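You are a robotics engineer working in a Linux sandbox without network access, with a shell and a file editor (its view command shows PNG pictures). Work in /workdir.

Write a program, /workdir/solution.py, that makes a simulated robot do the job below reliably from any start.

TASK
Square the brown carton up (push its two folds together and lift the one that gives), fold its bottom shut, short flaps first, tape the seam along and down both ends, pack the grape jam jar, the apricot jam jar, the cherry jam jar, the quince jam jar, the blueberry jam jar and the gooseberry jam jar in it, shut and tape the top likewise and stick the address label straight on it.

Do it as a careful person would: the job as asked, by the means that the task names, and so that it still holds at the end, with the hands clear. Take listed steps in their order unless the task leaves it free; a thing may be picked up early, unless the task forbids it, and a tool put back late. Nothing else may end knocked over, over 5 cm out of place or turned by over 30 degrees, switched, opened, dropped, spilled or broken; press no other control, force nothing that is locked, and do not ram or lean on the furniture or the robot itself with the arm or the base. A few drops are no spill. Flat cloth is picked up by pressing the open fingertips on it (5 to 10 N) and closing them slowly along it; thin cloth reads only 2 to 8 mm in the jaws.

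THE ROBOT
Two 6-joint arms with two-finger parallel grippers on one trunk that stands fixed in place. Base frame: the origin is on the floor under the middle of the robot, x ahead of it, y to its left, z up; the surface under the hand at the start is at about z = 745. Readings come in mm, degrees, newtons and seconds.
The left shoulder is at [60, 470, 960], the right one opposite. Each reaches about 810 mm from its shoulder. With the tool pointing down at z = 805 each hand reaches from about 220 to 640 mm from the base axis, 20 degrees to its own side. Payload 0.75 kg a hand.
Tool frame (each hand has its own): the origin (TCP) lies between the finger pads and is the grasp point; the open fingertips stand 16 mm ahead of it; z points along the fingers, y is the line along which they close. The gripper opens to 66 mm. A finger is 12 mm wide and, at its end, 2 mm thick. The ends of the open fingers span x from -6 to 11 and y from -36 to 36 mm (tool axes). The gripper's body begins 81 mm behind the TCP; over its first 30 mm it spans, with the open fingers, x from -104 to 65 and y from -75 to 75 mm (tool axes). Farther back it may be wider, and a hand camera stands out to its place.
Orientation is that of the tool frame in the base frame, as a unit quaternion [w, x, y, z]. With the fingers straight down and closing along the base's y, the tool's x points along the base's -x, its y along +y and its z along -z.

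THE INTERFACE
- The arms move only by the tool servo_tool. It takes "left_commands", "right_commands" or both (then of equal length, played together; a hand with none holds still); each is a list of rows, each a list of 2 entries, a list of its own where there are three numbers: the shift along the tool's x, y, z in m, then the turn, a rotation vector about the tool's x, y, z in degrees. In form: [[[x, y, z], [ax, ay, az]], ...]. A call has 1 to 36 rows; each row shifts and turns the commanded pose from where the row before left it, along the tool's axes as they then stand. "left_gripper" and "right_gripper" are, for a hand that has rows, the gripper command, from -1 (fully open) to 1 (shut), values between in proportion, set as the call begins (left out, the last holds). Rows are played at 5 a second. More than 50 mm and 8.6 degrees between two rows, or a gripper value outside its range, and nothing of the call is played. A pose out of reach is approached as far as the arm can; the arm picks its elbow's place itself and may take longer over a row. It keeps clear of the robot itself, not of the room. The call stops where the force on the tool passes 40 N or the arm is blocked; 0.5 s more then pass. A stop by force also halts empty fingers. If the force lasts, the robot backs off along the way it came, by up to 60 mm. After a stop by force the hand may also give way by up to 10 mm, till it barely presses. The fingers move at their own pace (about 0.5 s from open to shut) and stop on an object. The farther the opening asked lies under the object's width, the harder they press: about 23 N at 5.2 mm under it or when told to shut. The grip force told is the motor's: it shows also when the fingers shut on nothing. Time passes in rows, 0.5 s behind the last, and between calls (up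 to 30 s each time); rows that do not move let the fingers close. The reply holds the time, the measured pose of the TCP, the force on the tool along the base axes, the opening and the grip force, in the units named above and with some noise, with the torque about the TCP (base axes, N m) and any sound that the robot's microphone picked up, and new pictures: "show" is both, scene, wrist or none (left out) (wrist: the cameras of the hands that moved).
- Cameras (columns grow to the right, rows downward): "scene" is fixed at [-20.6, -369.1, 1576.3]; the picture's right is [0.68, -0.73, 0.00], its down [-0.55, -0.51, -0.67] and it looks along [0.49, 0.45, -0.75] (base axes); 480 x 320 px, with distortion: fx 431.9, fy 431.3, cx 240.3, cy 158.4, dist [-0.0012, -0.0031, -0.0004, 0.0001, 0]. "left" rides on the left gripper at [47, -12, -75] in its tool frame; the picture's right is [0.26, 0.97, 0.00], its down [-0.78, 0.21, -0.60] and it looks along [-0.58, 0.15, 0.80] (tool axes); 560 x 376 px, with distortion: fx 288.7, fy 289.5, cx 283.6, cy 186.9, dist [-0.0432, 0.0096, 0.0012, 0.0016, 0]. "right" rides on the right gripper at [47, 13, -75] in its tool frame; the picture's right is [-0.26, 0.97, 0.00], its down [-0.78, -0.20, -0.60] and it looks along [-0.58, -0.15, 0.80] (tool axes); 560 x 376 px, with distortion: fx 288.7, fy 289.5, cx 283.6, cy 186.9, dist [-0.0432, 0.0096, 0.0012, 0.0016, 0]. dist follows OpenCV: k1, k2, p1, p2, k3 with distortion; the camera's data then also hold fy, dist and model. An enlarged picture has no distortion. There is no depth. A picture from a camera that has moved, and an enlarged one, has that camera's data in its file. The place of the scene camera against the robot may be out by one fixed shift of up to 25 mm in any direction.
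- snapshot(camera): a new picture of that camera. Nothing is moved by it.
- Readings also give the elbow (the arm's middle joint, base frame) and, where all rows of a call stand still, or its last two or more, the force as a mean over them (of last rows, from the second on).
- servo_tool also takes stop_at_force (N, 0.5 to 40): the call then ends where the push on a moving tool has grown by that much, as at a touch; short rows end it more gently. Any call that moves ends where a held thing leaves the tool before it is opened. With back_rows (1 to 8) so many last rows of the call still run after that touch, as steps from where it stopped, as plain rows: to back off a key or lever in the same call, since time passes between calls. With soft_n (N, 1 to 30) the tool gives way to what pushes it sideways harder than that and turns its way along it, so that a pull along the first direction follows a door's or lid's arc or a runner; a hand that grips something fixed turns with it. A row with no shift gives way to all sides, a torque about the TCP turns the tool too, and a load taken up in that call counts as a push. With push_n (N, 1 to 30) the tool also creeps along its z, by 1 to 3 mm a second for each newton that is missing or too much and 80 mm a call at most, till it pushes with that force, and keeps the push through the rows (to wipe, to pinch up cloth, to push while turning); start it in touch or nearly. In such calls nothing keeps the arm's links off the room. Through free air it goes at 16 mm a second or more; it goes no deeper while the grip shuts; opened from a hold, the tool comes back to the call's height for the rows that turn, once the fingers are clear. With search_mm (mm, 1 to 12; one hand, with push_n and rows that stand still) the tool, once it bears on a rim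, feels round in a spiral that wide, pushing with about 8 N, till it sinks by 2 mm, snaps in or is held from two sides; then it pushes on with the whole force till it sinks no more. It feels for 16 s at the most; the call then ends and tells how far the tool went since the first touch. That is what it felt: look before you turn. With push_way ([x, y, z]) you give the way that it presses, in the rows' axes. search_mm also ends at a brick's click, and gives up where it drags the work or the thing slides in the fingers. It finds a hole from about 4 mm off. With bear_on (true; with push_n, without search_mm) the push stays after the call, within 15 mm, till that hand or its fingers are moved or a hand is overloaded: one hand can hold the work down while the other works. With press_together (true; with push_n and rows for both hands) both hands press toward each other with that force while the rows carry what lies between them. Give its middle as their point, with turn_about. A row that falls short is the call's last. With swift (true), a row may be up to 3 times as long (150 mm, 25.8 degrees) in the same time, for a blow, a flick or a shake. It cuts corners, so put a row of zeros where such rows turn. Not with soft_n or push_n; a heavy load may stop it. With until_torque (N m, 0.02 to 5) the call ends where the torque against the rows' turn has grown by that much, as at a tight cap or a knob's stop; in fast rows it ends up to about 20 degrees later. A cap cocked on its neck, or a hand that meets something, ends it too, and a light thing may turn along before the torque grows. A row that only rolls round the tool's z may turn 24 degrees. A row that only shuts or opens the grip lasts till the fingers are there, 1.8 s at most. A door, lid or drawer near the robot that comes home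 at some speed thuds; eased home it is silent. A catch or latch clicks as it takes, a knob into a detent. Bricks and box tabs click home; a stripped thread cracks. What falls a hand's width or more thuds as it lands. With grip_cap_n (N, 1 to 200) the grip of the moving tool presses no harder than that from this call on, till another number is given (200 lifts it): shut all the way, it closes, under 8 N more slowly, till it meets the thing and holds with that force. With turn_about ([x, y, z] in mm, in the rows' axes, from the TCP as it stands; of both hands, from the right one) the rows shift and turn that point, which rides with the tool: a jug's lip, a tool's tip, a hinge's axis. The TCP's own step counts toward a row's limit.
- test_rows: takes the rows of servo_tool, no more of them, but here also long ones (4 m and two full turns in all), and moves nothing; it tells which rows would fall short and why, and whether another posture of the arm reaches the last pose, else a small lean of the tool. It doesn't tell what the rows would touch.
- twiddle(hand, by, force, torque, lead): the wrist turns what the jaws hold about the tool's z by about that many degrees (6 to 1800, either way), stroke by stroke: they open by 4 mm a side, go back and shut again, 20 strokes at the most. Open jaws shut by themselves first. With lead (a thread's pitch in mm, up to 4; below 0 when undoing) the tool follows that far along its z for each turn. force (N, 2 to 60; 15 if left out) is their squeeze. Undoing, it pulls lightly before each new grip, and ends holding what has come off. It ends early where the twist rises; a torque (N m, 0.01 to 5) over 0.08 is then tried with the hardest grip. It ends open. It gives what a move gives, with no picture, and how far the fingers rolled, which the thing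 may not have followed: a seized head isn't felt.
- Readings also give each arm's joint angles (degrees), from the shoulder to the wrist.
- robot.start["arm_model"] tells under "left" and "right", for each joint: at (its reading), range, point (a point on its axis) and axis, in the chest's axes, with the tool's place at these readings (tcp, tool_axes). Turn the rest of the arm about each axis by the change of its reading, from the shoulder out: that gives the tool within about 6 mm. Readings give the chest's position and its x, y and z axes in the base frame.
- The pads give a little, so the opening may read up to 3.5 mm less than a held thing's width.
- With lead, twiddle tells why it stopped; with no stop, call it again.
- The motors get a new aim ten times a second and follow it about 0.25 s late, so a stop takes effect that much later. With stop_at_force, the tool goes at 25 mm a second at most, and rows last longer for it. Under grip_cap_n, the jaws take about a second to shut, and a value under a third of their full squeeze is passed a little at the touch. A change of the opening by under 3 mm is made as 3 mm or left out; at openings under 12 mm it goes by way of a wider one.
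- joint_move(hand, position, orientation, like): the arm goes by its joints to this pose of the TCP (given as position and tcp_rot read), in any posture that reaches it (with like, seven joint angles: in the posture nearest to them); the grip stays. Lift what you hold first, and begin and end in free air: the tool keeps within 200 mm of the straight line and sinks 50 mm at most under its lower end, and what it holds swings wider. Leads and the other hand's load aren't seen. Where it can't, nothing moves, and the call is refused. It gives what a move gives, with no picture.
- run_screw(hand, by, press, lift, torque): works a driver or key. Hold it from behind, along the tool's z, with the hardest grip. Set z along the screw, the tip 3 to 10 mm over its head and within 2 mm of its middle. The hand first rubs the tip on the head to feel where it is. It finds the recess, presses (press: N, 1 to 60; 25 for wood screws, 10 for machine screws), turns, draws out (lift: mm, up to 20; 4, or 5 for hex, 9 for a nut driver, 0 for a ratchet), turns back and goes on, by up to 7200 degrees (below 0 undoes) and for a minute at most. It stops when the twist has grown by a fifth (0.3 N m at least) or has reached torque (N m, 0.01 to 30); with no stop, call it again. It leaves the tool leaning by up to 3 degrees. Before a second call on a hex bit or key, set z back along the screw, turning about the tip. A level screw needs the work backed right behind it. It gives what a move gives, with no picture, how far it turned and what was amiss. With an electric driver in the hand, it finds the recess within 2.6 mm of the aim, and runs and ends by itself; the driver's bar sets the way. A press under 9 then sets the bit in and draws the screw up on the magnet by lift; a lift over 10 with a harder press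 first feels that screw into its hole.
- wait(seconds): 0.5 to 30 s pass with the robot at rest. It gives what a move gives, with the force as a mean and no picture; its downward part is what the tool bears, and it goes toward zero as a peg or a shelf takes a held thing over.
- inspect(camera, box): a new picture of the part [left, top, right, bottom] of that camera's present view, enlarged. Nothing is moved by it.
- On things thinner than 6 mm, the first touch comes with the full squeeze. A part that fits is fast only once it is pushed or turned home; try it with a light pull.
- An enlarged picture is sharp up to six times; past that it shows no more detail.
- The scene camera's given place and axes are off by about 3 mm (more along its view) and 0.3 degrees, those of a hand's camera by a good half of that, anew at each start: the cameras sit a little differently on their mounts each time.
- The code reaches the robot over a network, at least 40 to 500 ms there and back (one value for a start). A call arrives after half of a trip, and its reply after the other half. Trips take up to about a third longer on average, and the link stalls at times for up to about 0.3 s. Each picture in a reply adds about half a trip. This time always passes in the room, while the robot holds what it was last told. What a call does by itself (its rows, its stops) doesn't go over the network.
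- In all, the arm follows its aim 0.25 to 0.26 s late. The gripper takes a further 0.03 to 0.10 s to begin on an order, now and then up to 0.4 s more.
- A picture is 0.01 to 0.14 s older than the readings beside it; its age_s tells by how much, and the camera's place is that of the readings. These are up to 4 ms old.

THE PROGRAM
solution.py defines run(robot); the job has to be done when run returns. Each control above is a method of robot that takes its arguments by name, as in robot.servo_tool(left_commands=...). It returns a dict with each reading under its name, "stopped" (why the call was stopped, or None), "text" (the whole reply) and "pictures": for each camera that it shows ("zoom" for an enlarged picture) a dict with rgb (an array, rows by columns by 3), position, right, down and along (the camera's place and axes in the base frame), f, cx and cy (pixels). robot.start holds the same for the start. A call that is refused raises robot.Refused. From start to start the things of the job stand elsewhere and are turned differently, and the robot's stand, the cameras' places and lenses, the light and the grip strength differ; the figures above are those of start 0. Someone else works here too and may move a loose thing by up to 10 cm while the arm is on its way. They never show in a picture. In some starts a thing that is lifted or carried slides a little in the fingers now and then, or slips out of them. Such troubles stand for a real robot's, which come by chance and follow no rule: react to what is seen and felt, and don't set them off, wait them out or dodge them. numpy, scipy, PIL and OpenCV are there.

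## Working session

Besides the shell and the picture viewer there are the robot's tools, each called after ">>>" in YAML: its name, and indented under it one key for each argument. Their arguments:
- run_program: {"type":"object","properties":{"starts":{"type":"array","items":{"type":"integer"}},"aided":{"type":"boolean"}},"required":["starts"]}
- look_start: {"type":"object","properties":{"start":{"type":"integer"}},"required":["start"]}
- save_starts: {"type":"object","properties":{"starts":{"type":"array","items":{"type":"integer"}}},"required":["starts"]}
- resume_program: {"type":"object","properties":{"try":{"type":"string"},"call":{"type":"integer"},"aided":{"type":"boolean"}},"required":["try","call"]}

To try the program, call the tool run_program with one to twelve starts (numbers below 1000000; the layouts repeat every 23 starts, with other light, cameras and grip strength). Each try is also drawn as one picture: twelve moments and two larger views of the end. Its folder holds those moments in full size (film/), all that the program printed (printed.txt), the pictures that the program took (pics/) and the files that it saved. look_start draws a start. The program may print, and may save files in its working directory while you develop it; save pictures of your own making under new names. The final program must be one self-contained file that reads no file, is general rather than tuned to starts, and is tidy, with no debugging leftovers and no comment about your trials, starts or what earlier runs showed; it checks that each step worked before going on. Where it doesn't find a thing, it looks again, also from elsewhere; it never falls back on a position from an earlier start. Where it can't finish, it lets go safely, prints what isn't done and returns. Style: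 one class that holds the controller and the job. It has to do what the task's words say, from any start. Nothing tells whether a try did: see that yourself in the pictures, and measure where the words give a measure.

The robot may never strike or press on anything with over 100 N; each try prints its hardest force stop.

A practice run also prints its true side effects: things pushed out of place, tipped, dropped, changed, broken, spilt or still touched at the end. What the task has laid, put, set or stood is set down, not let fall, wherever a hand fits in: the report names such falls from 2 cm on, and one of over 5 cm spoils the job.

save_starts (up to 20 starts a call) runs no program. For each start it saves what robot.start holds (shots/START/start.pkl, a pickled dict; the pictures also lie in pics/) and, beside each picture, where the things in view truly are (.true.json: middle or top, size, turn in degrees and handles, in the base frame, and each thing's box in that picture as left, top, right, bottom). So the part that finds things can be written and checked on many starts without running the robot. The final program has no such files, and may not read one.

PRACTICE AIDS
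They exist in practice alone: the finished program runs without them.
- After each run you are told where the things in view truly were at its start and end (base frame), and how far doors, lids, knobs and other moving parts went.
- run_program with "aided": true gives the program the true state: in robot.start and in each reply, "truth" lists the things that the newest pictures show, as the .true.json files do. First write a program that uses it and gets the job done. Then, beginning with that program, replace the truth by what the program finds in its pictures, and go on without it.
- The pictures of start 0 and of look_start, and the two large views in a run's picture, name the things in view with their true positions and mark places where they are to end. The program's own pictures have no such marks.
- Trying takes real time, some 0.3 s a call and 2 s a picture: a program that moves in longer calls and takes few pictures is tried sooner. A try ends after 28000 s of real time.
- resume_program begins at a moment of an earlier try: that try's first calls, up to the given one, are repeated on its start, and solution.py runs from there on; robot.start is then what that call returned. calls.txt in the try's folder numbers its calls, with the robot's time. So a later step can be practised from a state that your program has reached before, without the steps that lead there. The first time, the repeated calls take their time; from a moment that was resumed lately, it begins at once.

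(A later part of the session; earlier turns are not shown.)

```bash
cd /workdir && cat p4_vis.py dev2.py
```

```text
    # ------------------------------------------------------------------ cameras

    def view(self, hand):
        """A new picture of a hand's camera, with the camera put where it truly is."""
        picture = self.call("snapshot", camera=hand)["pictures"][hand]
        axes = Rotation.from_matrix(np.c_[picture["right"], picture["down"], picture["along"]]).as_matrix()
        p, R = self.read_pose(hand)
        view = {key: picture[key] for key in ("rgb", "f", "fy", "cx", "cy", "dist")}
        view.update(hand=hand, q=self.read_joints(hand), in_tool=((picture["position"] - p) @ R, R.T @ axes),
                    tool=self.measured(hand), arm=self.other_arm(hand), tint=self.tint[hand],
                    clear=clear_of_fingers(picture["rgb"]))
        view["C"], view["R"] = camera_pose(view, self.errors[hand])
        return view

    def survey(self):
        """Pictures of the whole table from both hands, in varied postures."""
        stations = [(350, 420, 1070, 0, 15, 0), (420, 560, 1080, 75, 8, 0), (340, 240, 1060, 25, 15, 0),
                    (330, 190, 1050, 95, 0, 0), (250, 310, 960, 110, 30, -40), (430, 140, 920, 0, -20, -30),
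                    (290, 20, 1030, -10, 40, 50), (400, 40, 980, -80, 40, 50), (280, 290, 1040, -30, 40, 30)]
        views = []
        for hand in HANDS:
            self.park(hand)
        for hand, s in SIDE.items():
            for x, y, z, yaw, pitch, roll in stations:
                self.go(hand, (vec(x, -s * y, z), down(s * yaw, pitch, s * roll)))
                views.append(self.view(hand))
            self.park(hand)
        return views

    def calibrate(self, views, pairs, rays, blocks=()):
        """Find the errors of both arms and their cameras that make all views agree.

        The marks that the pairs of rays go to lie on the table or on top of the blocks.
        """
        spread = np.tile([2, 0.4, 0.4, 3, 3, 3, 1.8, 1.8, 1.8, 0.18, 0.18, 0.18, 0.2, 0.2], 2)

        def on_table(x):
            errors = dict(zip(HANDS, x.reshape(2, -1)))
            C, R = (np.array(a)[pairs] for a in zip(*[camera_pose(view, errors[view["hand"]]) for view in views]))
            ways = np.einsum("nkij,nkj->nki", R, rays)
            ways /= -ways[..., 2:]
            return C + ways * (C[..., 2:] - TABLE), ways

        def misfit(x):
            gap, parallax = (a[:, 0, :2] - a[:, 1, :2] for a in on_table(x))
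            return (gap - heights[:, None] * parallax).ravel()

        x, heights = np.concatenate([self.errors[hand] for hand in HANDS]), np.zeros(len(pairs))
        places, ways = on_table(x)
        for height in np.arange(0, 78, 0.5) if blocks else ():
            heights[gaps((places - height * ways).mean(1), blocks) <= 0.25] = height
        for scale in (4, 2, 1.5, 1, 1, 1, 1) if blocks else (30, 15, 8, 5, 4, 3, 3):
            r = misfit(x)
            J = np.array([misfit(x + d) - r for d in np.eye(len(x)) * 1e-3]).T / 1e-3
            weighted = J.T * (0.1 / (scale**2 + (r * r).reshape(-1, 2).sum(1).repeat(2)))
            x = x - np.linalg.solve(weighted @ J + np.diag(spread**-2), weighted @ r + x / spread**2)
        self.note("calibrated", len(pairs), np.median(abs(misfit(x))).round(2), x.reshape(2, -1).round(2).tolist())
        if blocks and np.median(abs(misfit(x))) > 1.2:
            raise RuntimeError("the pictures don't agree")
        for hand, errors in zip(HANDS, x.reshape(2, -1)):
            self.q[hand] = self.q[hand] + (errors - self.errors[hand])[:6]
            self.errors[hand], self.arm[hand] = errors, arm_at(hand, errors[12:])
        for view in views:
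            view["C"], view["R"] = camera_pose(view, self.errors[view["hand"]])

    def look(self, hand, target, yaw, rises=(60, 70, 50), distances=(340, 300, 400)):
        """A view of the target from about this direction, as near to it as suits the arm."""
        options = [(target, yaw + turn, rise, distance) for turn in (0, 20, -20, 40, -40, 70, -70)
                   for distance in distances for rise in rises]
        self.go(hand, self.plan(hand, partial(looking, hand), options, [()], self.around(hand))())
        if self.last[hand + "_gripper_width"] < 60:
            self.grip(hand, 66)
        return self.view(hand)

    def put(self, name, place):
        self.places[name], self.things[name] = place, bulk(name, place)

    def sight(self, name, views, guess, span, turns=(0,), spread=(10, 10, 6), lead=None):
        """Search the views for a thing round the guess, and tell whether it was found."""
        taken = [place for other, place in self.places.items() if other != name and {name, other} <= set(JARS)]
        place, support = locate(views, *LOOKS[name], guess, spread, span, turns, lead=lead, taken=taken)
        self.note_sight(name, place, support)
        if borne_out(support) > 0.33:
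            self.put(name, place)
        return borne_out(support) > 0.33

    def sight_all(self, views):
        """Search the survey for all things, each in its part of the table; lids least like the card come first."""
        self.places, missing = {}, []
        for name in sorted(JARS, key=lambda name: -abs(HUES[name][0] - HUES["apricot"][0])):
            guess = np.mean([*self.places.values()] or [vec(440, 330, LID_LEVEL)], 0)
            if not self.sight(name, views, guess, 290 - 25 * len(self.places), spread=(10, 10, 0)):
                missing.append(name)
        missing += [name for name, x, y, span, turns in (("tape gun", 330, -450, 200, range(-40, 41, 8)),
                                                         ("label", 480, -260, 200, range(-60, 61, 10)))
                    if not self.sight(name, [view for view in views if view["hand"] == "right"], vec(x, y, 0), span, turns)]
        if missing:
            raise RuntimeError("not to be seen: " + ", ".join(missing))
        jars = np.array([self.places[name][:2] for name in JARS])
        guess = vec(*np.median(jars, 0), yaw_of(np.linalg.svd(jars - jars.mean(0))[2][0]))
        if not self.sight("board", views, guess, 40, range(-30, 31, 10)):
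            self.put("board", guess)
        if not self.sight("leaflet", views[::2], vec(630, 0, 0), 120, range(-24, 25, 6), (20, 20, 8)):
            self.put("leaflet", vec(590, 0, 0))
        flat, _ = locate(views[2::3] + views[6::9], "card", plates, carton(400, 0, 0, 90, 2),
                         CARTON_SPREAD * (np.arange(13) < 3), 170, range(-90, 90, 8))
        self.box = max((flat, changed(flat, yaw=wrap(flat[2] + 180))), key=partial(slots_in, views))

    def find_things(self):
        """Survey the table, calibrate the arms on its grain, and find everything on it."""
        views = self.survey()
        marks = common_marks(views)
        self.calibrate(views, *marks)
        for hand in HANDS:
            self.tint[hand][:] = table_tint([view for view in views if view["hand"] == hand])
        self.sight_all(views)
        self.calibrate(views, *marks, self.fixed("tape gun", "leaflet", "unseen")[1:] + plates(self.box))
        self.sight_all(views)
        self.things.pop("unseen", None)
        self.find_carton()

    def find(self, hand, name, yaw, aside=(0, 0, 0), **options):
        """Look at a thing, and from elsewhere too, until it is seen twice at one place."""
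        views, turns = [], (0,) if name in JARS else (0, -8, 8, -16, 16, -24, 24, -32, 32)
        for turn, span in ((0, 110), (50, 110), (-50, 160), (0, 220), (50, 220)):
            before = self.places[name]
            views.append(self.look(hand, vec(*before[:2], TABLE + 60) + aside, yaw + turn, **options))
            if self.sight(name, views[-2:], before, span, turns, lead=1) and abs(self.places[name] - before).max() < 7:
                return
        raise RuntimeError(f"the {name} isn't to be seen")

    def find_carton(self, *guesses, hands=HANDS):
        """Look at the carton, which should be near one of these states; if it isn't, search for it."""
        guesses = guesses or [self.box]
        self.box = guesses[0]
        for hand in hands:
            self.park(hand)
        views, others = [self.view(hand) for hand in hands], self.fixed("leaflet")[1:]
        found = fit_carton(views, guesses, others)
        if borne_out(found[1]) < 0.55 or abs(found[0] - self.box)[:2].max() > 45:
            self.box = found[0]
            for hand in hands:
                views.append(self.look(hand, carton_pose(self.box)[0], 45 * SIDE[hand], (55, 45), (450, 400)))
                self.park(hand)
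            found = fit_carton(views, [found[0], *guesses], others)
        if borne_out(found[1]) < 0.52:
            found = likeliest([found, fit_carton(views, postures(found[0]), others, 170, range(-180, 180, 10))], 15)
        self.note_box(views, guesses, *found)
        if borne_out(found[1]) < 0.38:
            self.box = guesses[0]
            raise RuntimeError("the carton isn't to be seen")
        self.box = plainest(found[0])
        if self.box[4] < 15:
            ways = [changed(self.box, yaw=wrap(self.box[2] + turn)) for turn in (0, 180)]
            self.box = max(ways, key=lambda way: slots_in(views, way) + 0.1 * cos(way[2] - guesses[0][2]))

    def check_place(self, name, before, place, support, least=0.37):
        """Have a thing looked for that doesn't seem to be at its place, unless it has just been found there again."""
        doubted = self.doubts.pop(name, before + 99)
        if abs(place - before)[:3].max() < 7 and (support - least).sum() > -0.5:
            return place
        if abs(doubted - before)[:3].max() < 5:
            return before
        self.doubts[name] = before
        raise RuntimeError(f"the {name} isn't where it was")

    def confirm(self, *hands):
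        """Just before a touch: the carton's state, if it is still where it was seen."""
        views = [self.view(hand) for hand in hands or HANDS]
        found = locate(views, "card", plates, self.box, carton_spread(self.box), 110, (0, -12, 12),
                       self.fixed("leaflet")[1:], 8)
        self.note_box(views, [self.box], *found)
        return self.check_place("carton", self.box, *found, 0.25)

    def confirm_thing(self, hand, name):
        """Likewise for another thing."""
        found = fit([self.view(hand)], *LOOKS[name], self.places[name], (5, 5, 0.5) if name in JARS else (2, 2, 2))
        self.note_sight(name, *found)
        return self.check_place(name, self.places[name], *found)


from scipy.optimize import least_squares
import pickle, traceback, copy, time, os, sys
np.set_printoptions(precision=1, suppress=True, linewidth=250)
WALLS = ('front', 'right', 'back', 'left')
def short(t): return t['name'].replace('brown carton ', '').replace(' jam jar', '')
def true_tube(T):
    """middle, axes (u, n, w) and skew from truth parts"""
    def res(x):
        K = rot(x[3:6]); u, n, w = K.T; s = u*cos(x[6]) + n*sin(x[6]); A = x[:3] - 100*u - 70*s
        P = [A, A+200*u, A+200*u+140*s, A+140*s, A]; o = []
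        for k, name in enumerate(WALLS):
            d = unit(P[k+1]-P[k]); m = np.cross(w, d); c = (P[k]+P[k+1])/2 - 1.75*m
            t = T.get('brown carton' if k == 0 else name+' wall')
            if t: o += list(c - t['centre'])
            if t and k: o += list(30*(w - t['axis'])) + [2*((180-x[6] if k == 2 else x[6]) - t['now'])]
            for e, sg in (('bottom', 1), ('top', -1)):
                t = T.get(f'{name} {e} flap')
                if t:
                    pv = c + sg*HINGE[k % 2]*w
                    o += list(pv - t['pivot']) + list(.5*(pv + 35.5*(sg*w*cos(t['now']) + m*sin(t['now'])) - t['centre'])) + list(30*(-sg*d - t['axis']))
        return np.array(o)
    if len(res(np.zeros(7))) < 15: return None
    for v in ([90,0,0], [0,0,0], [180,0,0], [-90,0,0], [0,0,120], [0,170,0], [60,60,60]):
        s = least_squares(res, np.r_[350, 0, 800, v, 60], max_nfev=60)
        if np.sqrt(np.mean(s.fun**2)) < 1.5: return s.x[:3], rot(s.x[3:6]), s.x[6]
def true_state(T, guess):
    fit = true_tube(T)
    if fit is None: return None
    M, K, th = fit; G = rot(EZ, guess[2]) @ rot(EX, guess[3]); out = []
    for S, order, flip in (((1,1,1), (0,1,2,3), 0), ((-1,-1,1), (2,3,0,1), 0), ((1,-1,-1), (2,1,0,3), 1), ((-1,1,-1), (0,3,2,1), 1)):
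        A = K*S; yaw = yaw_of(A[:, 0]); roll = np.degrees(np.arctan2(A[2, 1], A[2, 2]))
        fl = [T.get(f'{WALLS[k]} {e} flap', {}).get('now', guess[5+4*i+j]) for i, e in enumerate(('top', 'bottom') if flip else ('bottom', 'top')) for j, k in enumerate(order)]
        out.append((np.trace(G.T @ A), vec(*M[:2], guess[2]+wrap(yaw-guess[2]), roll, 180-th if flip else th, *fl), M[2], np.degrees(np.arcsin(A[2, 0]))))
    return max(out, key=lambda o: o[0])[1:]
def fmt(s): return ' '.join(f'{x:.0f}' for x in s[:2]) + ' y%.1f r%.0f k%.1f [' % tuple(s[2:5]) + ' '.join(f'{x:.0f}' for x in s[5:9]) + '|' + ' '.join(f'{x:.0f}' for x in s[9:]) + ']'
class Dev(Packer):
    SKIP = ('robot', 'last', 'f', 'LOG', 'ST', 'n', 'DATA', 'fresh', 't0', 'last_view', 'troubles', 'stage', 'surveyed', 'way_back')
    def __init__(s, robot):
        s.f = open('log.txt', 'w'); s.LOG = []; s.ST = {}; s.n = 0; s.T = {}; s.fresh = {}; s.DATA = []; s.stage = ''; s.quiet = 0; s.troubles = 0; s.t0 = time.time()
        s.dry = getattr(robot, 'dry', False) is True
        super().__init__(robot); s.absorb(robot.start)
        if 'RESUME' in globals() and not s.dry:
            s.n, S = pickle.load(open('/workdir/runs/'+RESUME[0]+'/st.pkl', 'rb'))[RESUME[1]]; s.__dict__.update(S)
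    def absorb(s, r):
        if r.get('truth') is not None and r.get('pictures'):
            s.fresh = {short(t): t for t in r['truth']}
            for n, t in s.fresh.items():
                if n in s.T and (n in JARS or n in ('red tape gun', 'label feeder', 'jam jar board', 'jam parcel leaflet')) and not s.way_back and t['centre'][2] < 790 and s.T[n]['centre'][2] < 790 and np.linalg.norm(vec(*t['centre'])-s.T[n]['centre']) > 8: s.note('MOVED', n, s.T[n]['centre'], t['centre'], s.T[n].get('yaw'), t.get('yaw'), 'call', s.n)
            s.T.update(s.fresh)
    def mark(s, name):
        s.ST[name] = (s.n, copy.deepcopy({k: v for k, v in s.__dict__.items() if k not in s.SKIP and not callable(v)}))
        pickle.dump(s.ST, open('st.pkl', 'wb')); s.note('MARK', name, 'call', s.n, 't%.0f' % s.last['t'], 'cpu%.0f' % time.process_time())
    def note(s, *a):
        if str(a[0]) != 'choose' or not s.quiet: print(*a, file=s.f, flush=True)
    def opening(s, *a):
        s.quiet += 1; r = super().opening(*a); s.quiet -= 1; return r
    def choose(s, *a, **k):
        s.quiet += 1; r = super().choose(*a, **k); s.quiet -= 1; return r
    def plan(s, hand, *a, **k):
        maker, value = s.choose(hand, *a, **k)
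        if value < 8: s.note('  PLAN', hand, sys._getframe(1).f_code.co_name, round(value), [x for x in maker.args if np.ndim(x) == 0])
        if value < -8: raise RuntimeError(f"the {hand} hand has no room")
        return maker
    def call(s, tool, **a):
        r = super().call(tool, **a); s.n += 1; s.absorb(r)
        if tool in ('servo_tool', 'joint_move') and not s.dry:
            hands = [h for h in HANDS if h+'_commands' in a or a.get('hand') == h]
            o = f"{s.n} {sys._getframe(1).f_code.co_name[0]}{s.where()}"
            for h in hands: o += f" |{h[0]} {s.measured(h)[0].round()} e{s.lag(h).round(1)} F{np.array(r[h+'_ft_force']).round()} w{r[h+'_gripper_width']:.0f}"
            if r.get('stopped'): o += ' STOP ' + r['stopped'][:130]
            if 'out of reach' in r['text']: o += ' TEXT ' + r['text'][r['text'].find('out of reach')-20:][:260].replace('\n', ' ')
            if r.get('heard'): o += ' HEARD ' + str(r['heard'])
            s.note('.' + ' '.join(o.replace('. ', ' ').replace('.]', ']').replace('-0 ', '0 ').replace('-0]', '0]').split()).replace('[ ', '['))
        return r
    def where(s):
        f = sys._getframe(2)
        while f.f_code.co_name in ('play', 'move', 'swing', 'go', 'shift', 'grip', 'move_both', 'go_both', 'call', 'roll'): f = f.f_back
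        return f' {f.f_code.co_name}:{f.f_lineno}'
    def view(s, hand):
        if s.dry: return {'hand': hand}
        v = super().view(hand); v['truth'] = s.fresh; v['n'] = s.n; v['arms'] = {h: (s.arm[h], s.read_joints(h)+s.errors[h][:6], s.last[h+'_gripper_width']) for h in HANDS}
        s.last_view = v; return v
    def scene(s):
        s.call('snapshot', camera='scene'); return s.fresh
    def keep(s, kind, views, **k):
        s.DATA.append(dict(kind=kind, stage=s.stage, n=s.n, views=[{**{k: x for k, x in v.items() if k not in (*HUES, 'card', 'white')}, 'rgb': cv2.imencode('.png', v['rgb'])[1], 'clear': None} for v in views], things=copy.deepcopy(s.things), **k))
    def truth_of(s, views):
        T = {}
        for v in views: T.update(v['truth'])
        return T
    def aided(s): return s.robot.start.get('truth') is not None or bool(s.T)
    def note_box(s, views, guesses, x, support):
        true = None; by = sys._getframe(1).f_code.co_name
        if s.aided(): true = true_state({**s.scene(), **s.truth_of(views)}, x); true = true and true[0]
        s.keep('carton', views, guesses=list(guesses), true=true, by=by, found=x)
        e = '' if true is None else ' err ' + ' '.join('%.0f' % v for v in (x-true)[:9])
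        bad = true is not None and (abs(x-true)[:5].max() > 6 or abs(x-true)[5:9].max() > 12) or borne_out(support) < 0.55
        s.note('  BOX' if by == 'find_carton' else '  CONF' if bad else '.conf', fmt(x), '%.2f/%d' % (borne_out(support), len(support)) + (e if bad or by == 'find_carton' else ''))
    def note_views(s, kind, views): s.keep(kind, views, box=s.box)
    def note_sight(s, name, x, support):
        t = s.T.get({'tape gun': 'red tape gun', 'label': 'address label'}.get(name, name)); e = ''
        if t and name not in ('board', 'leaflet'):
            true = vec(*t['handles'][0][:2], t['yaw']) if name == 'tape gun' else vec(*t['centre'][:2], t['yaw']+90 if name == 'label' else t['centre'][2]+28.5)
            e = 'err ' + ' '.join('%.0f' % v for v in x-true)
        by = sys._getframe(2).f_code.co_name; quiet = by in ('sight_all', '<listcomp>') or (borne_out(support) > .5 and (not e or abs(x-true).max() < 7))
        if by not in ('sight_all', '<listcomp>'): s.keep('sight', [s.last_view], name=name, found=x, true=t, by=by)
        s.note('.see' if quiet else '  SEE', by, name, ' '.join('%.0f' % v for v in x), '%.2f/%d' % (borne_out(support), len(support)), e)
    def note_seat(s, seat, support):
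        s.keep('seat', [s.last_view], found=seat); g = s.aided() and s.scene().get('red tape gun'); e = ''
        if g:
            p, R = s.measured('right'); H = (vec(*g['handles'][0])-p) @ R; d = down(0, -34) @ ((vec(*g['centre'])-p) @ R - H)
            pitch = 34 + np.degrees(np.arctan2(-d[2], d[0])); e = 'true %s %.1f' % ((-down(0, -pitch) @ H).round(), pitch)
        s.note('  seat', seat, '%.2f' % borne_out(support), e)
    def note_trouble(s, e):
        s.note('TROUBLE', '/'.join(f'{x.name}:{x.lineno}' for x in traceback.extract_tb(e.__traceback__)[1:][-4:]), str(e)[:150], 'call', s.n); s.note_state()
        s.troubles += 1
        if s.troubles >= globals().get('MAXTROUBLE', 8): raise KeyError('enough')
    def note_state(s):
        if not s.aided() or s.box is None: return
        t = true_state(s.scene(), s.box); s.note('.state' if sys._getframe(1).f_code.co_name != 'note_trouble' else '  state', 'none' if t is None else fmt(t[0]) + ' z%.0f p%.0f' % (t[1]-TABLE, t[2]))
    def survey(s):
        views = super().survey(); s.surveyed = views; return views
    def find_things(s):
        try: super().find_things()
        finally: s.keep('survey', s.__dict__.pop('surveyed', []), errors=copy.deepcopy(s.errors), true=dict(s.T))
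    def note_roller(s, top, u):
        g = s.aided() and s.scene().get('red tape gun')
        if not g: return
        grasp = seat_of(s.seat)
        H, C = vec(*g['handles'][0]), vec(*g['centre']); p, R = s.measured('right'); Z = R @ grasp[1].T @ EZ; d = unit(C-H); Z = unit(Z-d*(d@Z))
        X = rot(Z, -10.4) @ d; P = C + 141.5*X - 51*np.cross(Z, X); A = np.c_[u, np.cross(EZ, u), EZ]; P0 = p + R @ grasp[1].T @ (ROLLER - grasp[0])
        t = true_state(s.fresh, s.box); T = top if t is None else vec(*t[0][:2], t[1]+50.25)
        s.note('.   roller', ((P-T) @ A).round(), 'vs model', ((P-P0) @ A).round(), 'box', ((T-top) @ A).round())
    def note_jars(s):
        if not s.aided(): return
        s.view('left'); M, u, w = s.upright()
        s.note('.jars', *[f"{n[:3]}{((vec(*t['centre'])-vec(*M[:2], TABLE)) @ np.c_[u, w, EZ]).round().astype(int).tolist()}t{t['tilt']}" for n, t in s.fresh.items() if n in JARS and np.linalg.norm(t['centre']-M) < 110])
    def note_label(s, place, support):
        M, u, w = s.upright(); s.keep('label', [s.last_view], box=s.box, found=place)
        o = ('  label', ((vec(*place[:2], 0)-M) @ np.c_[u, w]).round(), round(place[2]-s.box[2]), '%.2f' % borne_out(support))
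        if s.aided():
            s.scene(); L = s.T['address label']
            o += ('true', ((vec(*L['centre'])-M) @ np.c_[u, w, EZ]).round(), 'yaw', round(wrap(L['yaw']+90-s.box[2])), 'tilt', L['tilt'], L['foot_top_z'])
        s.note(*o)
    def steps(s):
        steps = list(enumerate(super().steps()))
        if 'RESUME' in globals():
            first = RESUME[1]
            if isinstance(first, str): first = 2 if first == 'shut1' else 10; steps[first] = (first, ('tape', lambda e=first == 2, once=[1]: (once and once.pop() and s.tape_end(e), s.close_end(e))))
            steps = steps[first:]
        def wrapped(k, name, step):
            if s.stage != name: s.stage = name; s.note('==', k, name); s.mark(k)
            if k >= globals().get('UNTIL', 99): raise KeyError('until')
            step()
        return [(name, partial(wrapped, k, name, step)) for k, (name, step) in steps]
def run(robot):
    b = Dev(robot)
    try: b.work(); b.note('END t%.0f calls %d real %.0f cpu %.0f' % (b.last['t'], b.n, time.time()-b.t0, time.process_time()))
    except Exception as e: b.note('EXC', '/'.join(f'{x.name}:{x.lineno}' for x in traceback.extract_tb(e.__traceback__)[2:]), repr(e)); print('EXC', b.stage, repr(e))
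    pickle.dump(b.DATA, open('data.pkl', 'wb'))
    return b
```

```bash
cd /workdir && cat p2_img.py p2b_fit.py
```

```text
# ---------------------------------------------------------------------- pictures

def project(view, points):
    """Pixels of base-frame points in a view; points behind the camera land far outside."""
    X = (np.asarray(points, float) - view["C"]) @ view["R"]
    z = np.maximum(X[..., 2], 1e-3)
    x, y = np.clip(X[..., 0] / z, -2, 2), np.clip(X[..., 1] / z, -2, 2)
    k1, k2, p1, p2, _ = view["dist"]
    r2 = x * x + y * y
    g = 1 + k1 * r2 + k2 * r2 * r2
    return np.stack([view["cx"] + view["f"] * (x * g + 2 * p1 * x * y + p2 * (r2 + 2 * x * x)),
                     view["cy"] + view["fy"] * (y * g + p1 * (r2 + 2 * y * y) + 2 * p2 * x * y)], -1)


def sample(image, pixels, nearest=False):
    """The image's values at an array of pixels; zero outside."""
    u = np.asarray(pixels, np.float32)
    if not u.size:
        return np.zeros(u.shape[:-1] + image.shape[2:])
    flat = u if u.ndim == 3 else u.reshape(1, -1, 2)
    out = cv2.remap(image, flat[..., 0], flat[..., 1], cv2.INTER_NEAREST if nearest else cv2.INTER_LINEAR)
    return out.reshape(u.shape[:-1] + image.shape[2:])


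def clear_of_fingers(rgb):
    """Mask of a hand's picture without the large black shapes at its lower rim."""
    level = cv2.GaussianBlur(rgb.max(2), (0, 0), 1.5)
    dark = (level < 0.27 * np.percentile(level, 85)).astype(np.uint8)
    _, parts = cv2.connectedComponents(cv2.morphologyEx(dark, cv2.MORPH_OPEN, np.ones((5, 5))))
    rim = np.r_[parts[-1], parts[110:, 0], parts[110:, -1]]
    return cv2.erode(1 - np.isin(parts, rim[rim > 0]).astype(np.uint8), np.ones((7, 7)), borderValue=0)


def camera_pose(view, errors):
    """Where a hand's camera truly is, given the errors of the joints' zeros, of its seat and of the pedestal."""
    p, R = fk(arm_at(view["hand"], errors[12:]), view["q"] + errors[:6])
    place, axes = view["in_tool"]
    return p + R @ (place + errors[6:9]), R @ rot(errors[9:12]) @ axes


def table_features(view):
    """SIFT features of the view laid flat on the table: places, rays and descriptors."""
    cell, height = 1.25, TABLE + 5
    x, y = np.meshgrid(np.arange(170, 900, cell), np.arange(-750, 750, cell))
    plane = np.stack([x, y, np.full_like(x, height)], -1)
    pixels = project(view, plane)
    flat = sample(cv2.cvtColor(view["rgb"], cv2.COLOR_RGB2GRAY), pixels)
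    mask = sample(cv2.erode(view["clear"], np.ones((7, 7))), pixels, nearest=True)
    mask[np.linalg.norm(plane - view["C"], axis=-1) > 2.0 * (view["C"][2] - TABLE)] = 0
    sift = cv2.SIFT_create(contrastThreshold=0.01, edgeThreshold=12)
    keys = {(round(k.pt[0]), round(k.pt[1])): k for k in sift.detect(flat, mask) if k.size > 3}
    for key in keys.values():
        key.angle = 0
    keys, descriptors = sift.compute(flat, list(keys.values()))
    if len(keys) < 10:
        return None
    places = np.array([[170 + k.pt[0] * cell, -750 + k.pt[1] * cell, height] for k in keys])
    return places, (places - view["C"]) @ view["R"], np.sqrt(descriptors / descriptors.sum(1, keepdims=True))


def matched_rays(one, other):
    """Pairs of rays to the same marks on the table, from the features of two views."""
    distance = np.sqrt(np.maximum(2 - 2 * one[2] @ other[2].T, 0))
    distance[np.linalg.norm(one[0][:, None] - other[0], axis=2) > 95] = 2
    nearest, two = distance.argmin(1), np.partition(distance, 1, axis=1)
    mutual = distance.argmin(0)[nearest] == np.arange(len(nearest))
    i = np.flatnonzero(mutual & (two[:, 0] < np.minimum(0.85 * two[:, 1], 0.55)))
    if len(i) >= 10:
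        _, inliers = cv2.findHomography(one[0][i, :2], other[0][nearest[i], :2], cv2.RANSAC, 2.5)
        if inliers is not None and inliers.sum() >= 10:
            i = i[inliers[:, 0] > 0][:80]
            return np.stack([one[1][i], other[1][nearest[i]]], 1)
    return np.zeros((0, 2, 3))


def common_marks(views):
    """For each mark that two views share: the numbers of those views, and their rays to it."""
    features = [(k, found) for k, found in enumerate(map(table_features, views)) if found]
    matches = [((a, b), matched_rays(one, other)) for a, one in features for b, other in features if b < a]
    pairs = np.array([pair for pair, rays in matches for _ in rays])
    if len(pairs) < 200:
        raise RuntimeError("the table shows too few marks")
    return pairs, np.concatenate([rays for _, rays in matches])


# ---------------------------------------------------------------------- colours

def log_colours(rgb):
    """Log brightness, and the log ratios of red to green and of green to blue."""
    r, g, b = np.log(cv2.GaussianBlur(rgb.astype(np.float32), (0, 0), 0.7) + 6).transpose(2, 0, 1)
    return np.stack([(r + g) / 2, r - g, g - b], -1)


def table_tint(views):
    """By how much a camera's colour ratios on the table differ from those of its wood in white light."""
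    x, y = np.meshgrid(np.arange(280, 600, 8), np.arange(-600, 600, 8))
    plane, seen = np.stack([x, y, np.full_like(x, TABLE)], -1), []
    for view in views:
        pixels = project(view, plane)
        seen.append(sample(log_colours(view["rgb"]), pixels)[sample(view["clear"], pixels, nearest=True) > 0, 1:])
    red, yellow = np.concatenate(seen).T
    red, excess = red[red > 0.13], (yellow - red)[red > 0.13]
    wood = excess < np.percentile(excess, 20)
    for _ in range(6):
        wood = abs(excess - np.median(excess[wood])) < 0.05
    return np.median(red[wood]) + vec(0, np.median(excess[wood])) - WOOD


def likeness(view, colour):
    """How much each pixel looks like the named colour (0 to 1), and then its log colours."""
    if colour not in view:
        light, red, yellow = (log_colours(view["rgb"]) - np.float32([0, *view["tint"]])).transpose(2, 0, 1)
        depth = np.hypot(red, yellow)
        if colour == "card":
            tests = (yellow - 0.92 * red - 0.1) / 0.09, (red - 0.04) / 0.05, light - 2.6
        elif colour == "white":
            tests = (0.22 - depth) / 0.1, (light - np.percentile(light, 85) + 0.45) / 0.3
        else:
            hue, width, least = HUES[colour]
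            tests = 2 - 2 * abs(wrap(np.degrees(np.arctan2(yellow, red)) - hue)) / width, (depth - least) / 0.15, light - 3
        view[colour] = np.stack([np.prod(np.clip(tests, 0, 1), 0), light, red, yellow], -1).astype(np.float32)
    return view[colour]


# ---------------------------------------------------------------------- fitting sheets to pictures
# A sheet is a block whose faces look along its y. A shape makes sheets of a row of numbers: x, y, yaw and more.

def level(middle, yaw, length, width, thickness=0.1):
    return middle, rot(EZ, yaw) @ rot(EX, 90), vec(length, thickness, width) / 2


def disc(middle, radius, thickness):
    return [level(middle, yaw, 2 * radius, 0.27 * radius, thickness) for yaw in range(0, 180, 15)]


def lid_shape(x):
    return disc(x - 5 * EZ, JAR_RADIUS - 1, 10)


def gun_shape(x):
    middle, axes = vec(*x[:2], GUN_LEVEL), rot(EZ, x[2])
    return [level(middle + 5 * axes[:, 0], x[2], 134, 22, 20), *disc(middle + axes @ ROLL + 26 * EZ, 38, 0.1)]


def label_shape(x, height=LABEL_LEVEL):
    return [level(vec(*x[:2], height), x[2], LABEL_LENGTH, LABEL_WIDTH)]


def board_shape(x):
    return [level(vec(*x[:2], TABLE + 5), x[2], 270, 180, 10)]


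def leaflet_shape(x):
    return [block((-210, 0, 0), (210, 2, 282), vec(*x[:2], TABLE), rot(EZ, x[2] - 90) @ rot(EX, -20))]


LOOKS = {"tape gun": ("red", gun_shape), "label": ("white", label_shape), "board": ("card", board_shape),
         "leaflet": ("white", leaflet_shape), **{name: (name, lid_shape) for name in JARS}}


def first_hits(origin, ways, blocks):
    """For rays along unit ways: the number of the first block met (-1 for none), and how far off it is."""
    middles, axes, halves = map(np.array, zip(*blocks))
    start = np.einsum("bj,bjk->bk", origin - middles, axes)
    step = 1 / (np.einsum("nj,bjk->nbk", ways, axes, optimize=True) + 1e-9)
    near, far = (-start * step - halves * abs(step)).max(2), (-start * step + halves * abs(step)).min(2)
    distance = np.where((near < far) & (near > 0), near, 9999)
    return np.where(distance.min(1) < 9999, distance.argmin(1), -1), distance.min(1)


@cache
def rim_of(length, width):
    """Points round a rectangle of these half sizes in the plane of x and z, and the outward ways there."""
    def spaced(half):
        return np.linspace(-half, half, 2 * max(1, round(half / 6)) + 1)[1::2]

    return np.array([(a * length, 0, t, a, 0, 0) for a in (-1, 1) for t in spaced(width)]
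                    + [(t, 0, a * width, 0, 0, a) for a in (-1, 1) for t in spaced(length)])


def rims(sheets):
    """Points round the sheets: the number of each one's sheet, its place and its outward way."""
    parts = [(k, middle, axes, rim_of(half[0], half[2])) for k, (middle, axes, half) in enumerate(sheets)]
    return (np.concatenate([[k] * len(rim) for k, _, _, rim in parts]),
            np.concatenate([middle + rim[:, :3] @ axes.T for _, middle, axes, rim in parts]),
            np.concatenate([rim[:, 3:] @ axes.T for _, _, axes, rim in parts]))


def seen_edges(origin, sheets, others=()):
    """The rim points that show as edges from a place: their numbers, places and ways across, and which are outline."""
    owner, points, outward = rims(sheets)
    _, axes, halves = map(np.array, zip(*sheets))
    normals, rays = axes[owner, :, 1], points - origin
    distance = np.linalg.norm(rays, axis=1, keepdims=True)
    across = np.cross(rays, np.cross(outward, normals))
    across *= (np.sign((across * outward).sum(1)) / np.linalg.norm(across, axis=1))[:, None]
    points = points + across * (halves[owner, 1] * abs((across * normals).sum(1)))[:, None]
    front, depth = first_hits(origin, (points - across - origin) / distance, [*sheets, *others])
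    behind, beyond = first_hits(origin, (points + 3 * across - origin) / distance, sheets)
    flush = (behind >= 0) & (abs(beyond - distance[:, 0]) < 25) & (abs((axes[behind, :, 1] * normals).sum(1)) > 0.96)
    i = np.flatnonzero(((front == owner) | (depth > distance[:, 0] - 8)) & ~flush)
    return i, points[i], across[i], behind[i] < 0


def edge_offsets(view, colour, points, across, outline, reach):
    """Each point's pixel, mm per pixel across its edge, how far that way the picture has an edge, and how clear."""
    pixels = project(view, points)
    normal = project(view, points + across) - pixels
    scale = np.linalg.norm(normal, axis=1, keepdims=True)
    normal, steps = normal / scale, np.arange(-16, 17) * np.maximum(0.7, reach * scale / 7)
    lines = pixels[:, None] + steps[..., None] * normal[:, None]
    profile = sum(sample(likeness(view, colour), lines + t * normal[:, None, ::-1] * (1, -1)) for t in range(-4, 5, 2)) / 5
    drop = 0.4 * (profile[:, :-4] - profile[:, 4:]) + 0.6 * (profile[:, 1:-3] - profile[:, 3:-1])
    contrast, steps = np.tanh(np.linalg.norm(drop[..., 1:], axis=-1) / 0.3), steps[:, 2:-2]
    strength = np.where(outline[:, None], 0.7 * drop[..., 0] + 0.3 * contrast, 0.7 * contrast).clip(0)
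    weights = (strength * np.exp(-0.5 * (steps / (reach * scale + 0.7)) ** 2)) ** 6 + 1e-30
    weights *= abs(np.arange(steps.shape[1]) - weights.argmax(1)[:, None]) <= 2
    weights /= weights.sum(1, keepdims=True)
    return pixels, normal / scale, (weights * steps).sum(1) / scale[:, 0], (weights * strength).sum(1)


def fit(views, colour, shape, start, spread, others=(), reaches=(10, 7, 5, 4, 3, 2, 2)):
    """Move the shape's numbers, by about their spread at most, till its edges lie on those in the views.

    Gives the numbers, and for each edge point in sight how well the pictures bear it out (0 to 1).
    """
    x, free, support = vec(*start), np.flatnonzero(spread), []
    for reach in reaches:
        sheets, support = shape(x), []
        moves = np.array([rims(shape(x + 0.1 * np.eye(len(x))[k]))[1] for k in free]) / 0.1 - rims(sheets)[1] / 0.1
        stiffness = vec(*spread)[free] ** -2
        H, pull = np.diag(stiffness), (start - x)[free] * stiffness
        for view in views:
            found = seen_edges(view["C"], sheets, [*others, *view["arm"]])
            clear = sample(view["clear"], project(view, found[1]), nearest=True) > 0
            if clear.any():
                i, points, across, outline = (part[clear] for part in found)
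                pixels, normal, offset, strength = edge_offsets(view, colour, points, across, outline, reach)
                J = ((project(view, points + moves[:, i]) - pixels) * normal).sum(2)
                weight = 0.3 * strength**2 / (reach**2 / 2 + offset**2)
                H, pull = H + J * weight @ J.T, pull + J @ (weight * offset)
                foreign = sample(likeness(view, colour), project(view, points - 5 * across))[:, 0] < 0.15
                support += list(np.where(foreign & outline & (colour == "card"), -0.3,
                                         np.minimum(strength / 0.45, 1) * np.exp(-(offset / 3.5) ** 2)))
        x[free] += np.linalg.solve(H, pull)
    return x, np.array(support)


def merit(support):
    """How much speaks for a fit, less what speaks against it."""
    return (support - 0.35).sum()


def likeliest(fits, lead=0):
    """The fit with the most merit, given the first one's lead."""
    return fits[np.argmax([merit(support) + lead * (k == 0) for k, (_, support) in enumerate(fits)])]


def borne_out(support):
    return support.sum() / (len(support) + 3)


def search(views, colour, shape, guess, span, turns, taken, pitch=8):
    """The three likeliest starts for a fit, from a sweep of the shape's outline over turns and places not taken."""
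    grid = np.mgrid[-span:span + 1:pitch, -span:span + 1:pitch, :1].reshape(3, -1).T
    for place in taken:
        grid = grid[np.linalg.norm(grid[:, :2] + guess[:2] - place[:2], axis=1) > 40]
    images = [np.where(view["clear"], likeness(view, colour)[..., 0] + 1, -99).astype(np.float32) for view in views]
    found = []
    for turn in turns:
        x, total = guess + turn * np.eye(len(guess))[2], -1e-6 * (grid**2).sum(1)
        sheets = shape(x)
        for view, image in zip(views, images):
            _, points, across, outline = seen_edges(view["C"], sheets)
            inside, outside = (sample(image, project(view, grid[:, None] + (points + side * pitch * across)[outline]), True)
                               for side in (-0.7, 0.7))
            total += np.where(np.minimum(inside, outside) > 0, inside - outside, 0).sum(1)
        x[:2] += grid[total.argmax(), :2]
        found.append((total.max(), x))
    return [x for _, x in sorted(found, key=lambda pair: -pair[0])[:3]]


def locate(views, colour, shape, guess, spread, span, turns=(0,), others=(), lead=None, taken=()):
    """The best fit of the shape within the span and the turns of the guess, which itself counts if it has a lead."""
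    starts = [guess] * bool(lead) + search(views, colour, shape, guess, span, turns, taken)
    return likeliest([fit(views, colour, shape, start, spread, others) for start in starts], lead or 0)


def carton_spread(state):
    """How far each of the carton's numbers may be off; the flaps of a flat or shut one stay as they are."""
    return CARTON_SPREAD * ((np.arange(13) < 5) | (state[4] > 15 and not is_shut(state)))


def fit_carton(views, guesses, others, span=110, turns=(0, -8, 8, -16, 16)):
    """The carton's state that suits the views best, near one of the guesses or with another skew and other flaps."""
    def from_(start):
        return fit(views, "card", plates, start, carton_spread(start), others)

    def scan(k, values):
        one = np.arange(13) == k
        trials = [fit(views, "card", plates, np.where(one, value, found[0]), one * 12, others, (7, 4, 2)) for value in values]
        return likeliest([found, from_(likeliest(trials)[0])], 5)

    found = likeliest([locate(views, "card", plates, guess, carton_spread(guess), span, turns, others, 3)
                       for guess in guesses], 12)
    found = scan(4, range(5, 140, 15))
    if carton_spread(found[0])[5]:
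        for k in range(5, 9):
            found = scan(k, range(-30, 106, 15))
    for jolt in np.random.default_rng(0).normal(0, 0.35, (8, 13)) * CARTON_SPREAD * (np.arange(13) < 5):
        found = likeliest([found, from_(found[0] + jolt)], 2)
    return from_(plainest(found[0]))


def slots_in(views, flat):
    """How much darker than the card beside them the places are where the flat's upper side should have its slots."""
    middle, u, v = ground(flat)
    across, along = np.arange(-11, 12) + SHORT - LONG, np.arange(58, 110, 4)
    depths = []
    for view, side in product(views, (-1, 1)):
        pixels = project(view, middle + 2 * BOARD * EZ + across[:, None, None] * u + side * along[:, None] * v)
        if sample(view["clear"], pixels, nearest=True).all():
            light = sample(likeness(view, "card"), pixels)[..., 1].mean(1)
            depths.append((np.minimum(light[:-8], light[8:]) - light[4:-4]).max())
    return np.mean(depths or 0)


def seat_of(x):
    """The point of the gun at the TCP and the tool's axes, in the gun's frame, from that point's x and z and the pitch."""
    return vec(x[0], 0, x[1]), down(0, -x[2])


def fit_seat(view):
    """How the gun sits in the jaws: roughly by the red patch that its handle makes, then by the handle's edges.

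    The handle is so near the camera that it is fitted at five times its size.
    """
    def patch(x):
        point, R = seat_of(x)
        points = 5 * (edges - point) @ R
        rays = (points - near["C"]) @ near["R"]
        hull = cv2.convexHull(project(near, points[abs(rays[:, :2]).max(1) < 1.9 * rays[:, 2]]).astype(np.int32))
        return redness[cv2.fillConvexPoly(np.zeros(redness.shape, np.uint8), hull, 1) > 0].sum()

    def handle(x):
        point, R = seat_of(x)
        return [(5 * (middle - point) @ R, R.T @ axes, 5 * half)
                for middle, axes, half in (level(vec(20, 0, 17), 0, 98, 13), block((-29, 10.9, -13), (67, 11, 12)))]

    (p, R), colours = view["tool"], likeness(view, "red")
    near = {**view, "C": 5 * (view["C"] - p) @ R, "R": R.T @ view["R"], "arm": []}
    edges = np.array([(x, a * y, b * z) for x, a, b, (y, z) in product(range(-65, 70, 2), (-1, 1), (-1, 1), ((11, 12), (6, 17)))])
    redness = (colours[..., 2] - colours[..., 3] > np.maximum(0.25, 14 * np.exp(-colours[..., 1]))) - 0.3
    rough = max((vec(47, z, pitch) for z in (-9, -7, -5) for pitch in np.arange(-25, 52, 1.5)), key=patch)
    return fit([near], "red", handle, rough, (3, 2, 2), reaches=(12, 10, 7, 5, 3, 2))
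```

```bash
cd /workdir && cat dry.py t19.py ed.py sm.sh lg.sh; ls runs | tail -20; nproc
```

```text
"""kinematic dry run of the dev build on layouts"""
import pickle,os,sys,time,numpy as np
os.environ['OMP_NUM_THREADS']='1'
sys.path.insert(0,'/workdir')
from solution import *
import solution as S
class Fake:
    dry=True
    class Refused(Exception): pass
    def __init__(s,k): s.start=pickle.load(open(f'/workdir/shots/0/start.pkl','rb')); s.r=dict(s.start); s.b=None
    def reply(s,**a):
        b=s.b; st=[f.name for f in traceback.extract_stack()]
        for h in HANDS:
            p,R=fk(AS_READ[h],b.q[h]); x,y,z,w=Rotation.from_matrix(R).as_quat()
            s.r.update({h+'_position':p,h+'_tcp_rot':[w,x,y,z],h+'_joint angles':np.insert(b.q[h],2,0)})
            if h+'_gripper' in a: s.r[h+'_gripper_width']=max(33*(1-a[h+'_gripper']),3 if 'pinch' in st else 48 if 'pack' in st else 20 if 'take_gun' in st else 3)
        return dict(s.r,stopped=None,text='',pictures={},heard='ripsnap')
    def __getattr__(s,k): return s.reply
class Dry(Dev):
    def find_things(s):
        T=s.L; r=s.rng; off=r.normal(0,3,2); N=lambda c: vec(*c[:2])+off
        for n in JARS: s.put(n,vec(*N(T[n]['centre']),LID_LEVEL))
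        g=T['red tape gun']; s.put('tape gun',vec(*N(g['handles'][0]),g['yaw']))
        g=T['address label']; s.put('label',vec(*N(g['centre']),g['yaw']+90))
        g=T['jam jar board']; s.put('board',vec(*N(g['centre']),g['yaw']+90))
        s.put('leaflet',s.leaf); s.things.pop('unseen')
        s.box=true_state(T,carton(400,0,T['brown carton']['yaw'],90,2))[0]; s.box[:2]+=off; s.box[5:]=0; s.note('FLAT',s.box[:5])
        for h in HANDS: s.park(h)
    def find(s,hand,name,yaw,aside=(0,0,0),**o): s.look(hand,vec(*s.places[name][:2],TABLE+60)+aside,yaw,**o)
    def find_carton(s,*g,hands=HANDS):
        if g:
            by=sys._getframe(1).f_code.co_name; sd={'open_up':(10,8,5),'carry':(6,6,3),'slide':(4,2,1)}.get(by,(2,2,1))
            s.box=g[0].copy(); s.box[:3]+=s.rng.normal(0,1,3)*sd
        for h in hands: s.park(h)
        s.note('  BOX',fmt(s.box))
    def confirm(s,*h): return s.box
    def confirm_thing(s,h,n): return s.places[n]
    def see_gun(s): pass
    def taped(s):
        M,u,v=s.upright()
        for hand in HANDS: end=SIDE[hand]*u; s.look(hand,M+50*EZ+80*end,yaw_of(-end)-30*SIDE[hand],(45,55),(280,240)); s.park(hand)
        return True
    def labelled(s): s.lab=getattr(s,'lab',0)+1; return s.lab>1
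    def aided(s): return False
    def mark(s,n): pass
    def bear(s,*a,**k): return np.zeros(3)
def leaf(k):
    if not os.path.exists(f'/workdir/truth/leaf{k}.pkl'):
        import vt; V,T=vt.surv(k); x,sup=locate(V[::2],'white',leaflet_shape,vec(630,0,0),(20,20,8),120,range(-24,25,6)); pickle.dump(x,open(f'/workdir/truth/leaf{k}.pkl','wb'))
    return pickle.load(open(f'/workdir/truth/leaf{k}.pkl','rb'))
def make(k):
    os.chdir('/workdir'); L=leaf(k%23); os.makedirs(f'/tmp/dry/{k}',exist_ok=True); os.chdir(f'/tmp/dry/{k}')
    f=Fake(k); b=Dry(f); f.b=b; b.L=pickle.load(open(f'/workdir/truth/{k%23}.pkl','rb')); b.rng=np.random.default_rng(k); b.leaf=L; return b
def one(k):
    t=time.time(); b=make(k); sys.stdout=open('/dev/null','w')
    try: b.work(); o='end'
    except Exception as e: o='' if 'until' in repr(e) else f'FAIL {b.stage}: {e!r} '+'/'.join(f'{x.name}:{x.lineno}' for x in traceback.extract_tb(e.__traceback__)[-3:])
    log=open('log.txt').read().split('\n'); out=[]
    for l in log:
        w=l.split()
        if not w: continue
        if w[0]=='TROUBLE': out.append('!'+w[1].split('/')[-2].split(':')[0]+'/'+w[1].split('/')[-1].split(':')[0])
        elif w[0]=='WAY': out.append('W')
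        elif w[0] in('GOAL','STAND','TURN','SHOVE','ROLL','righting','TIP','LABEL'): out.append(w[0][:2]+(w[-1] if float(w[-1])<6 else ''))
        elif w[0]=='PLAN' and float(w[3])<0: out.append(w[2][:6]+w[3])
    return f'{k} {" ".join(out)} {o} {time.time()-t:.0f}s'
if __name__=='__main__':
    from multiprocessing import Pool
    with Pool(2) as p:
        for r in p.imap(one,[int(a) for a in sys.argv[1:]] or range(23)): print(r,flush=True)
from dry import *
b=make(0); b.find_things()
for x,y,yaw in ((335,10,-35.5),(342,-32,-38),(330,-20,-38),(325,25,-32),(320,0,-40),(350,0,-32)):
    b.box=carton(x,y,yaw,lower=SHUT); M,u,v=b.upright(); o=[]
    for along,across in SLOTS[:2]+SLOTS[4:5]:
        for lean in (10,16,22):
            def slot(h):
                place=M+np.interp(h,(105,170),(62*along,31*along-31))*u+31*across*v
                return tips_at(vec(*place[:2],TABLE+7.5+57+h-14),rot(u,lean*across)@rot(v,-11*along)@frame(-EZ,x=-across*v))
            val,q=b.suits('left',[slot(170),slot(105),slot(0)],[]); o.append(round(val))
            if along==1: o.append('(%d)'%(clearance(b.arm['left'],q[-1],plates(b.box)[4:8:2]) if q is not None else -99))
        o.append('|')
    print(x,y,yaw,*o)
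    for far in (-55,-45):
        def rolling(lean,roll,angle,back=0): return backed(pinching(b.box,3,angle,29,0,lean,roll),back)
        r=[(b.suits('left',[rolling(lean,roll,*k) for k in [(0,60),(0,),(-25,),(far,),(-30,50)]]),lean,roll) for lean in (0,-15,15,-30,30,-45) for roll in (1,-1)]
        (val,q),lean,roll=max(r,key=lambda a:a[0][0]); print('   spread',far,round(val),lean,roll,round(comfort(q)),q.min(0).round(),q.max(0).round())
def sub(path, *pairs):
    s=open(path).read()
    for a,b in pairs:
        assert s.count(a)==1,(path,a,s.count(a))
        s=s.replace(a,b)
    open(path,'w').write(s)
def cut(path,a,b,new):
    s=open(path).read(); i=s.index(a); j=s.index(b,i) if b else len(s)
    open(path,'w').write(s[:i]+new+s[j:])
#!/bin/sh
# sm.sh run-prefix: troubles and notable lines of all its starts
for d in /workdir/runs/$1_*; do echo "# $(basename $d)"; grep -E "${P:-^TROUBLE|^EXC|^END|^MOVED|^NO |CONF|SEE|SHOVE|label \[|  state|PLAN.* -}" $d/log.txt | sed 's/-0 /0 /g; s/\[0 0 0 0|0 0 0 0\]//; s/(the readings.*call/call/; s/; the commanded.*call/ call/; s/stopped in row//' | cut -c1-${C:-170} | head -${N:-14}; done
#!/bin/sh
# lg.sh run [from-pattern] [to-pattern]: log without the swings
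sed -n "/${2:-^}/,/${3:-^NEVER}/p" /workdir/runs/$1*/log.txt | grep -vE '^\.[0-9]+ s |^MARK| park:' | grep -vE "${X:-^NEVER}" | sed 's/-0 /0 /g; s/-0|/0|/g; s/-0]/0]/g; s/\[0 0 0 0|0 0 0 0\]//g' | cut -c1-${C:-170}
114_start17
114_start18
114_start19
114_start20
114_start21
114_start22
115_start0
115_start21
115_start3
115_start9
116_start26
116_start9
117_start0
117_start21
117_start26
117_start9
118_start0
118_start21
118_start28
118_start29
2
```

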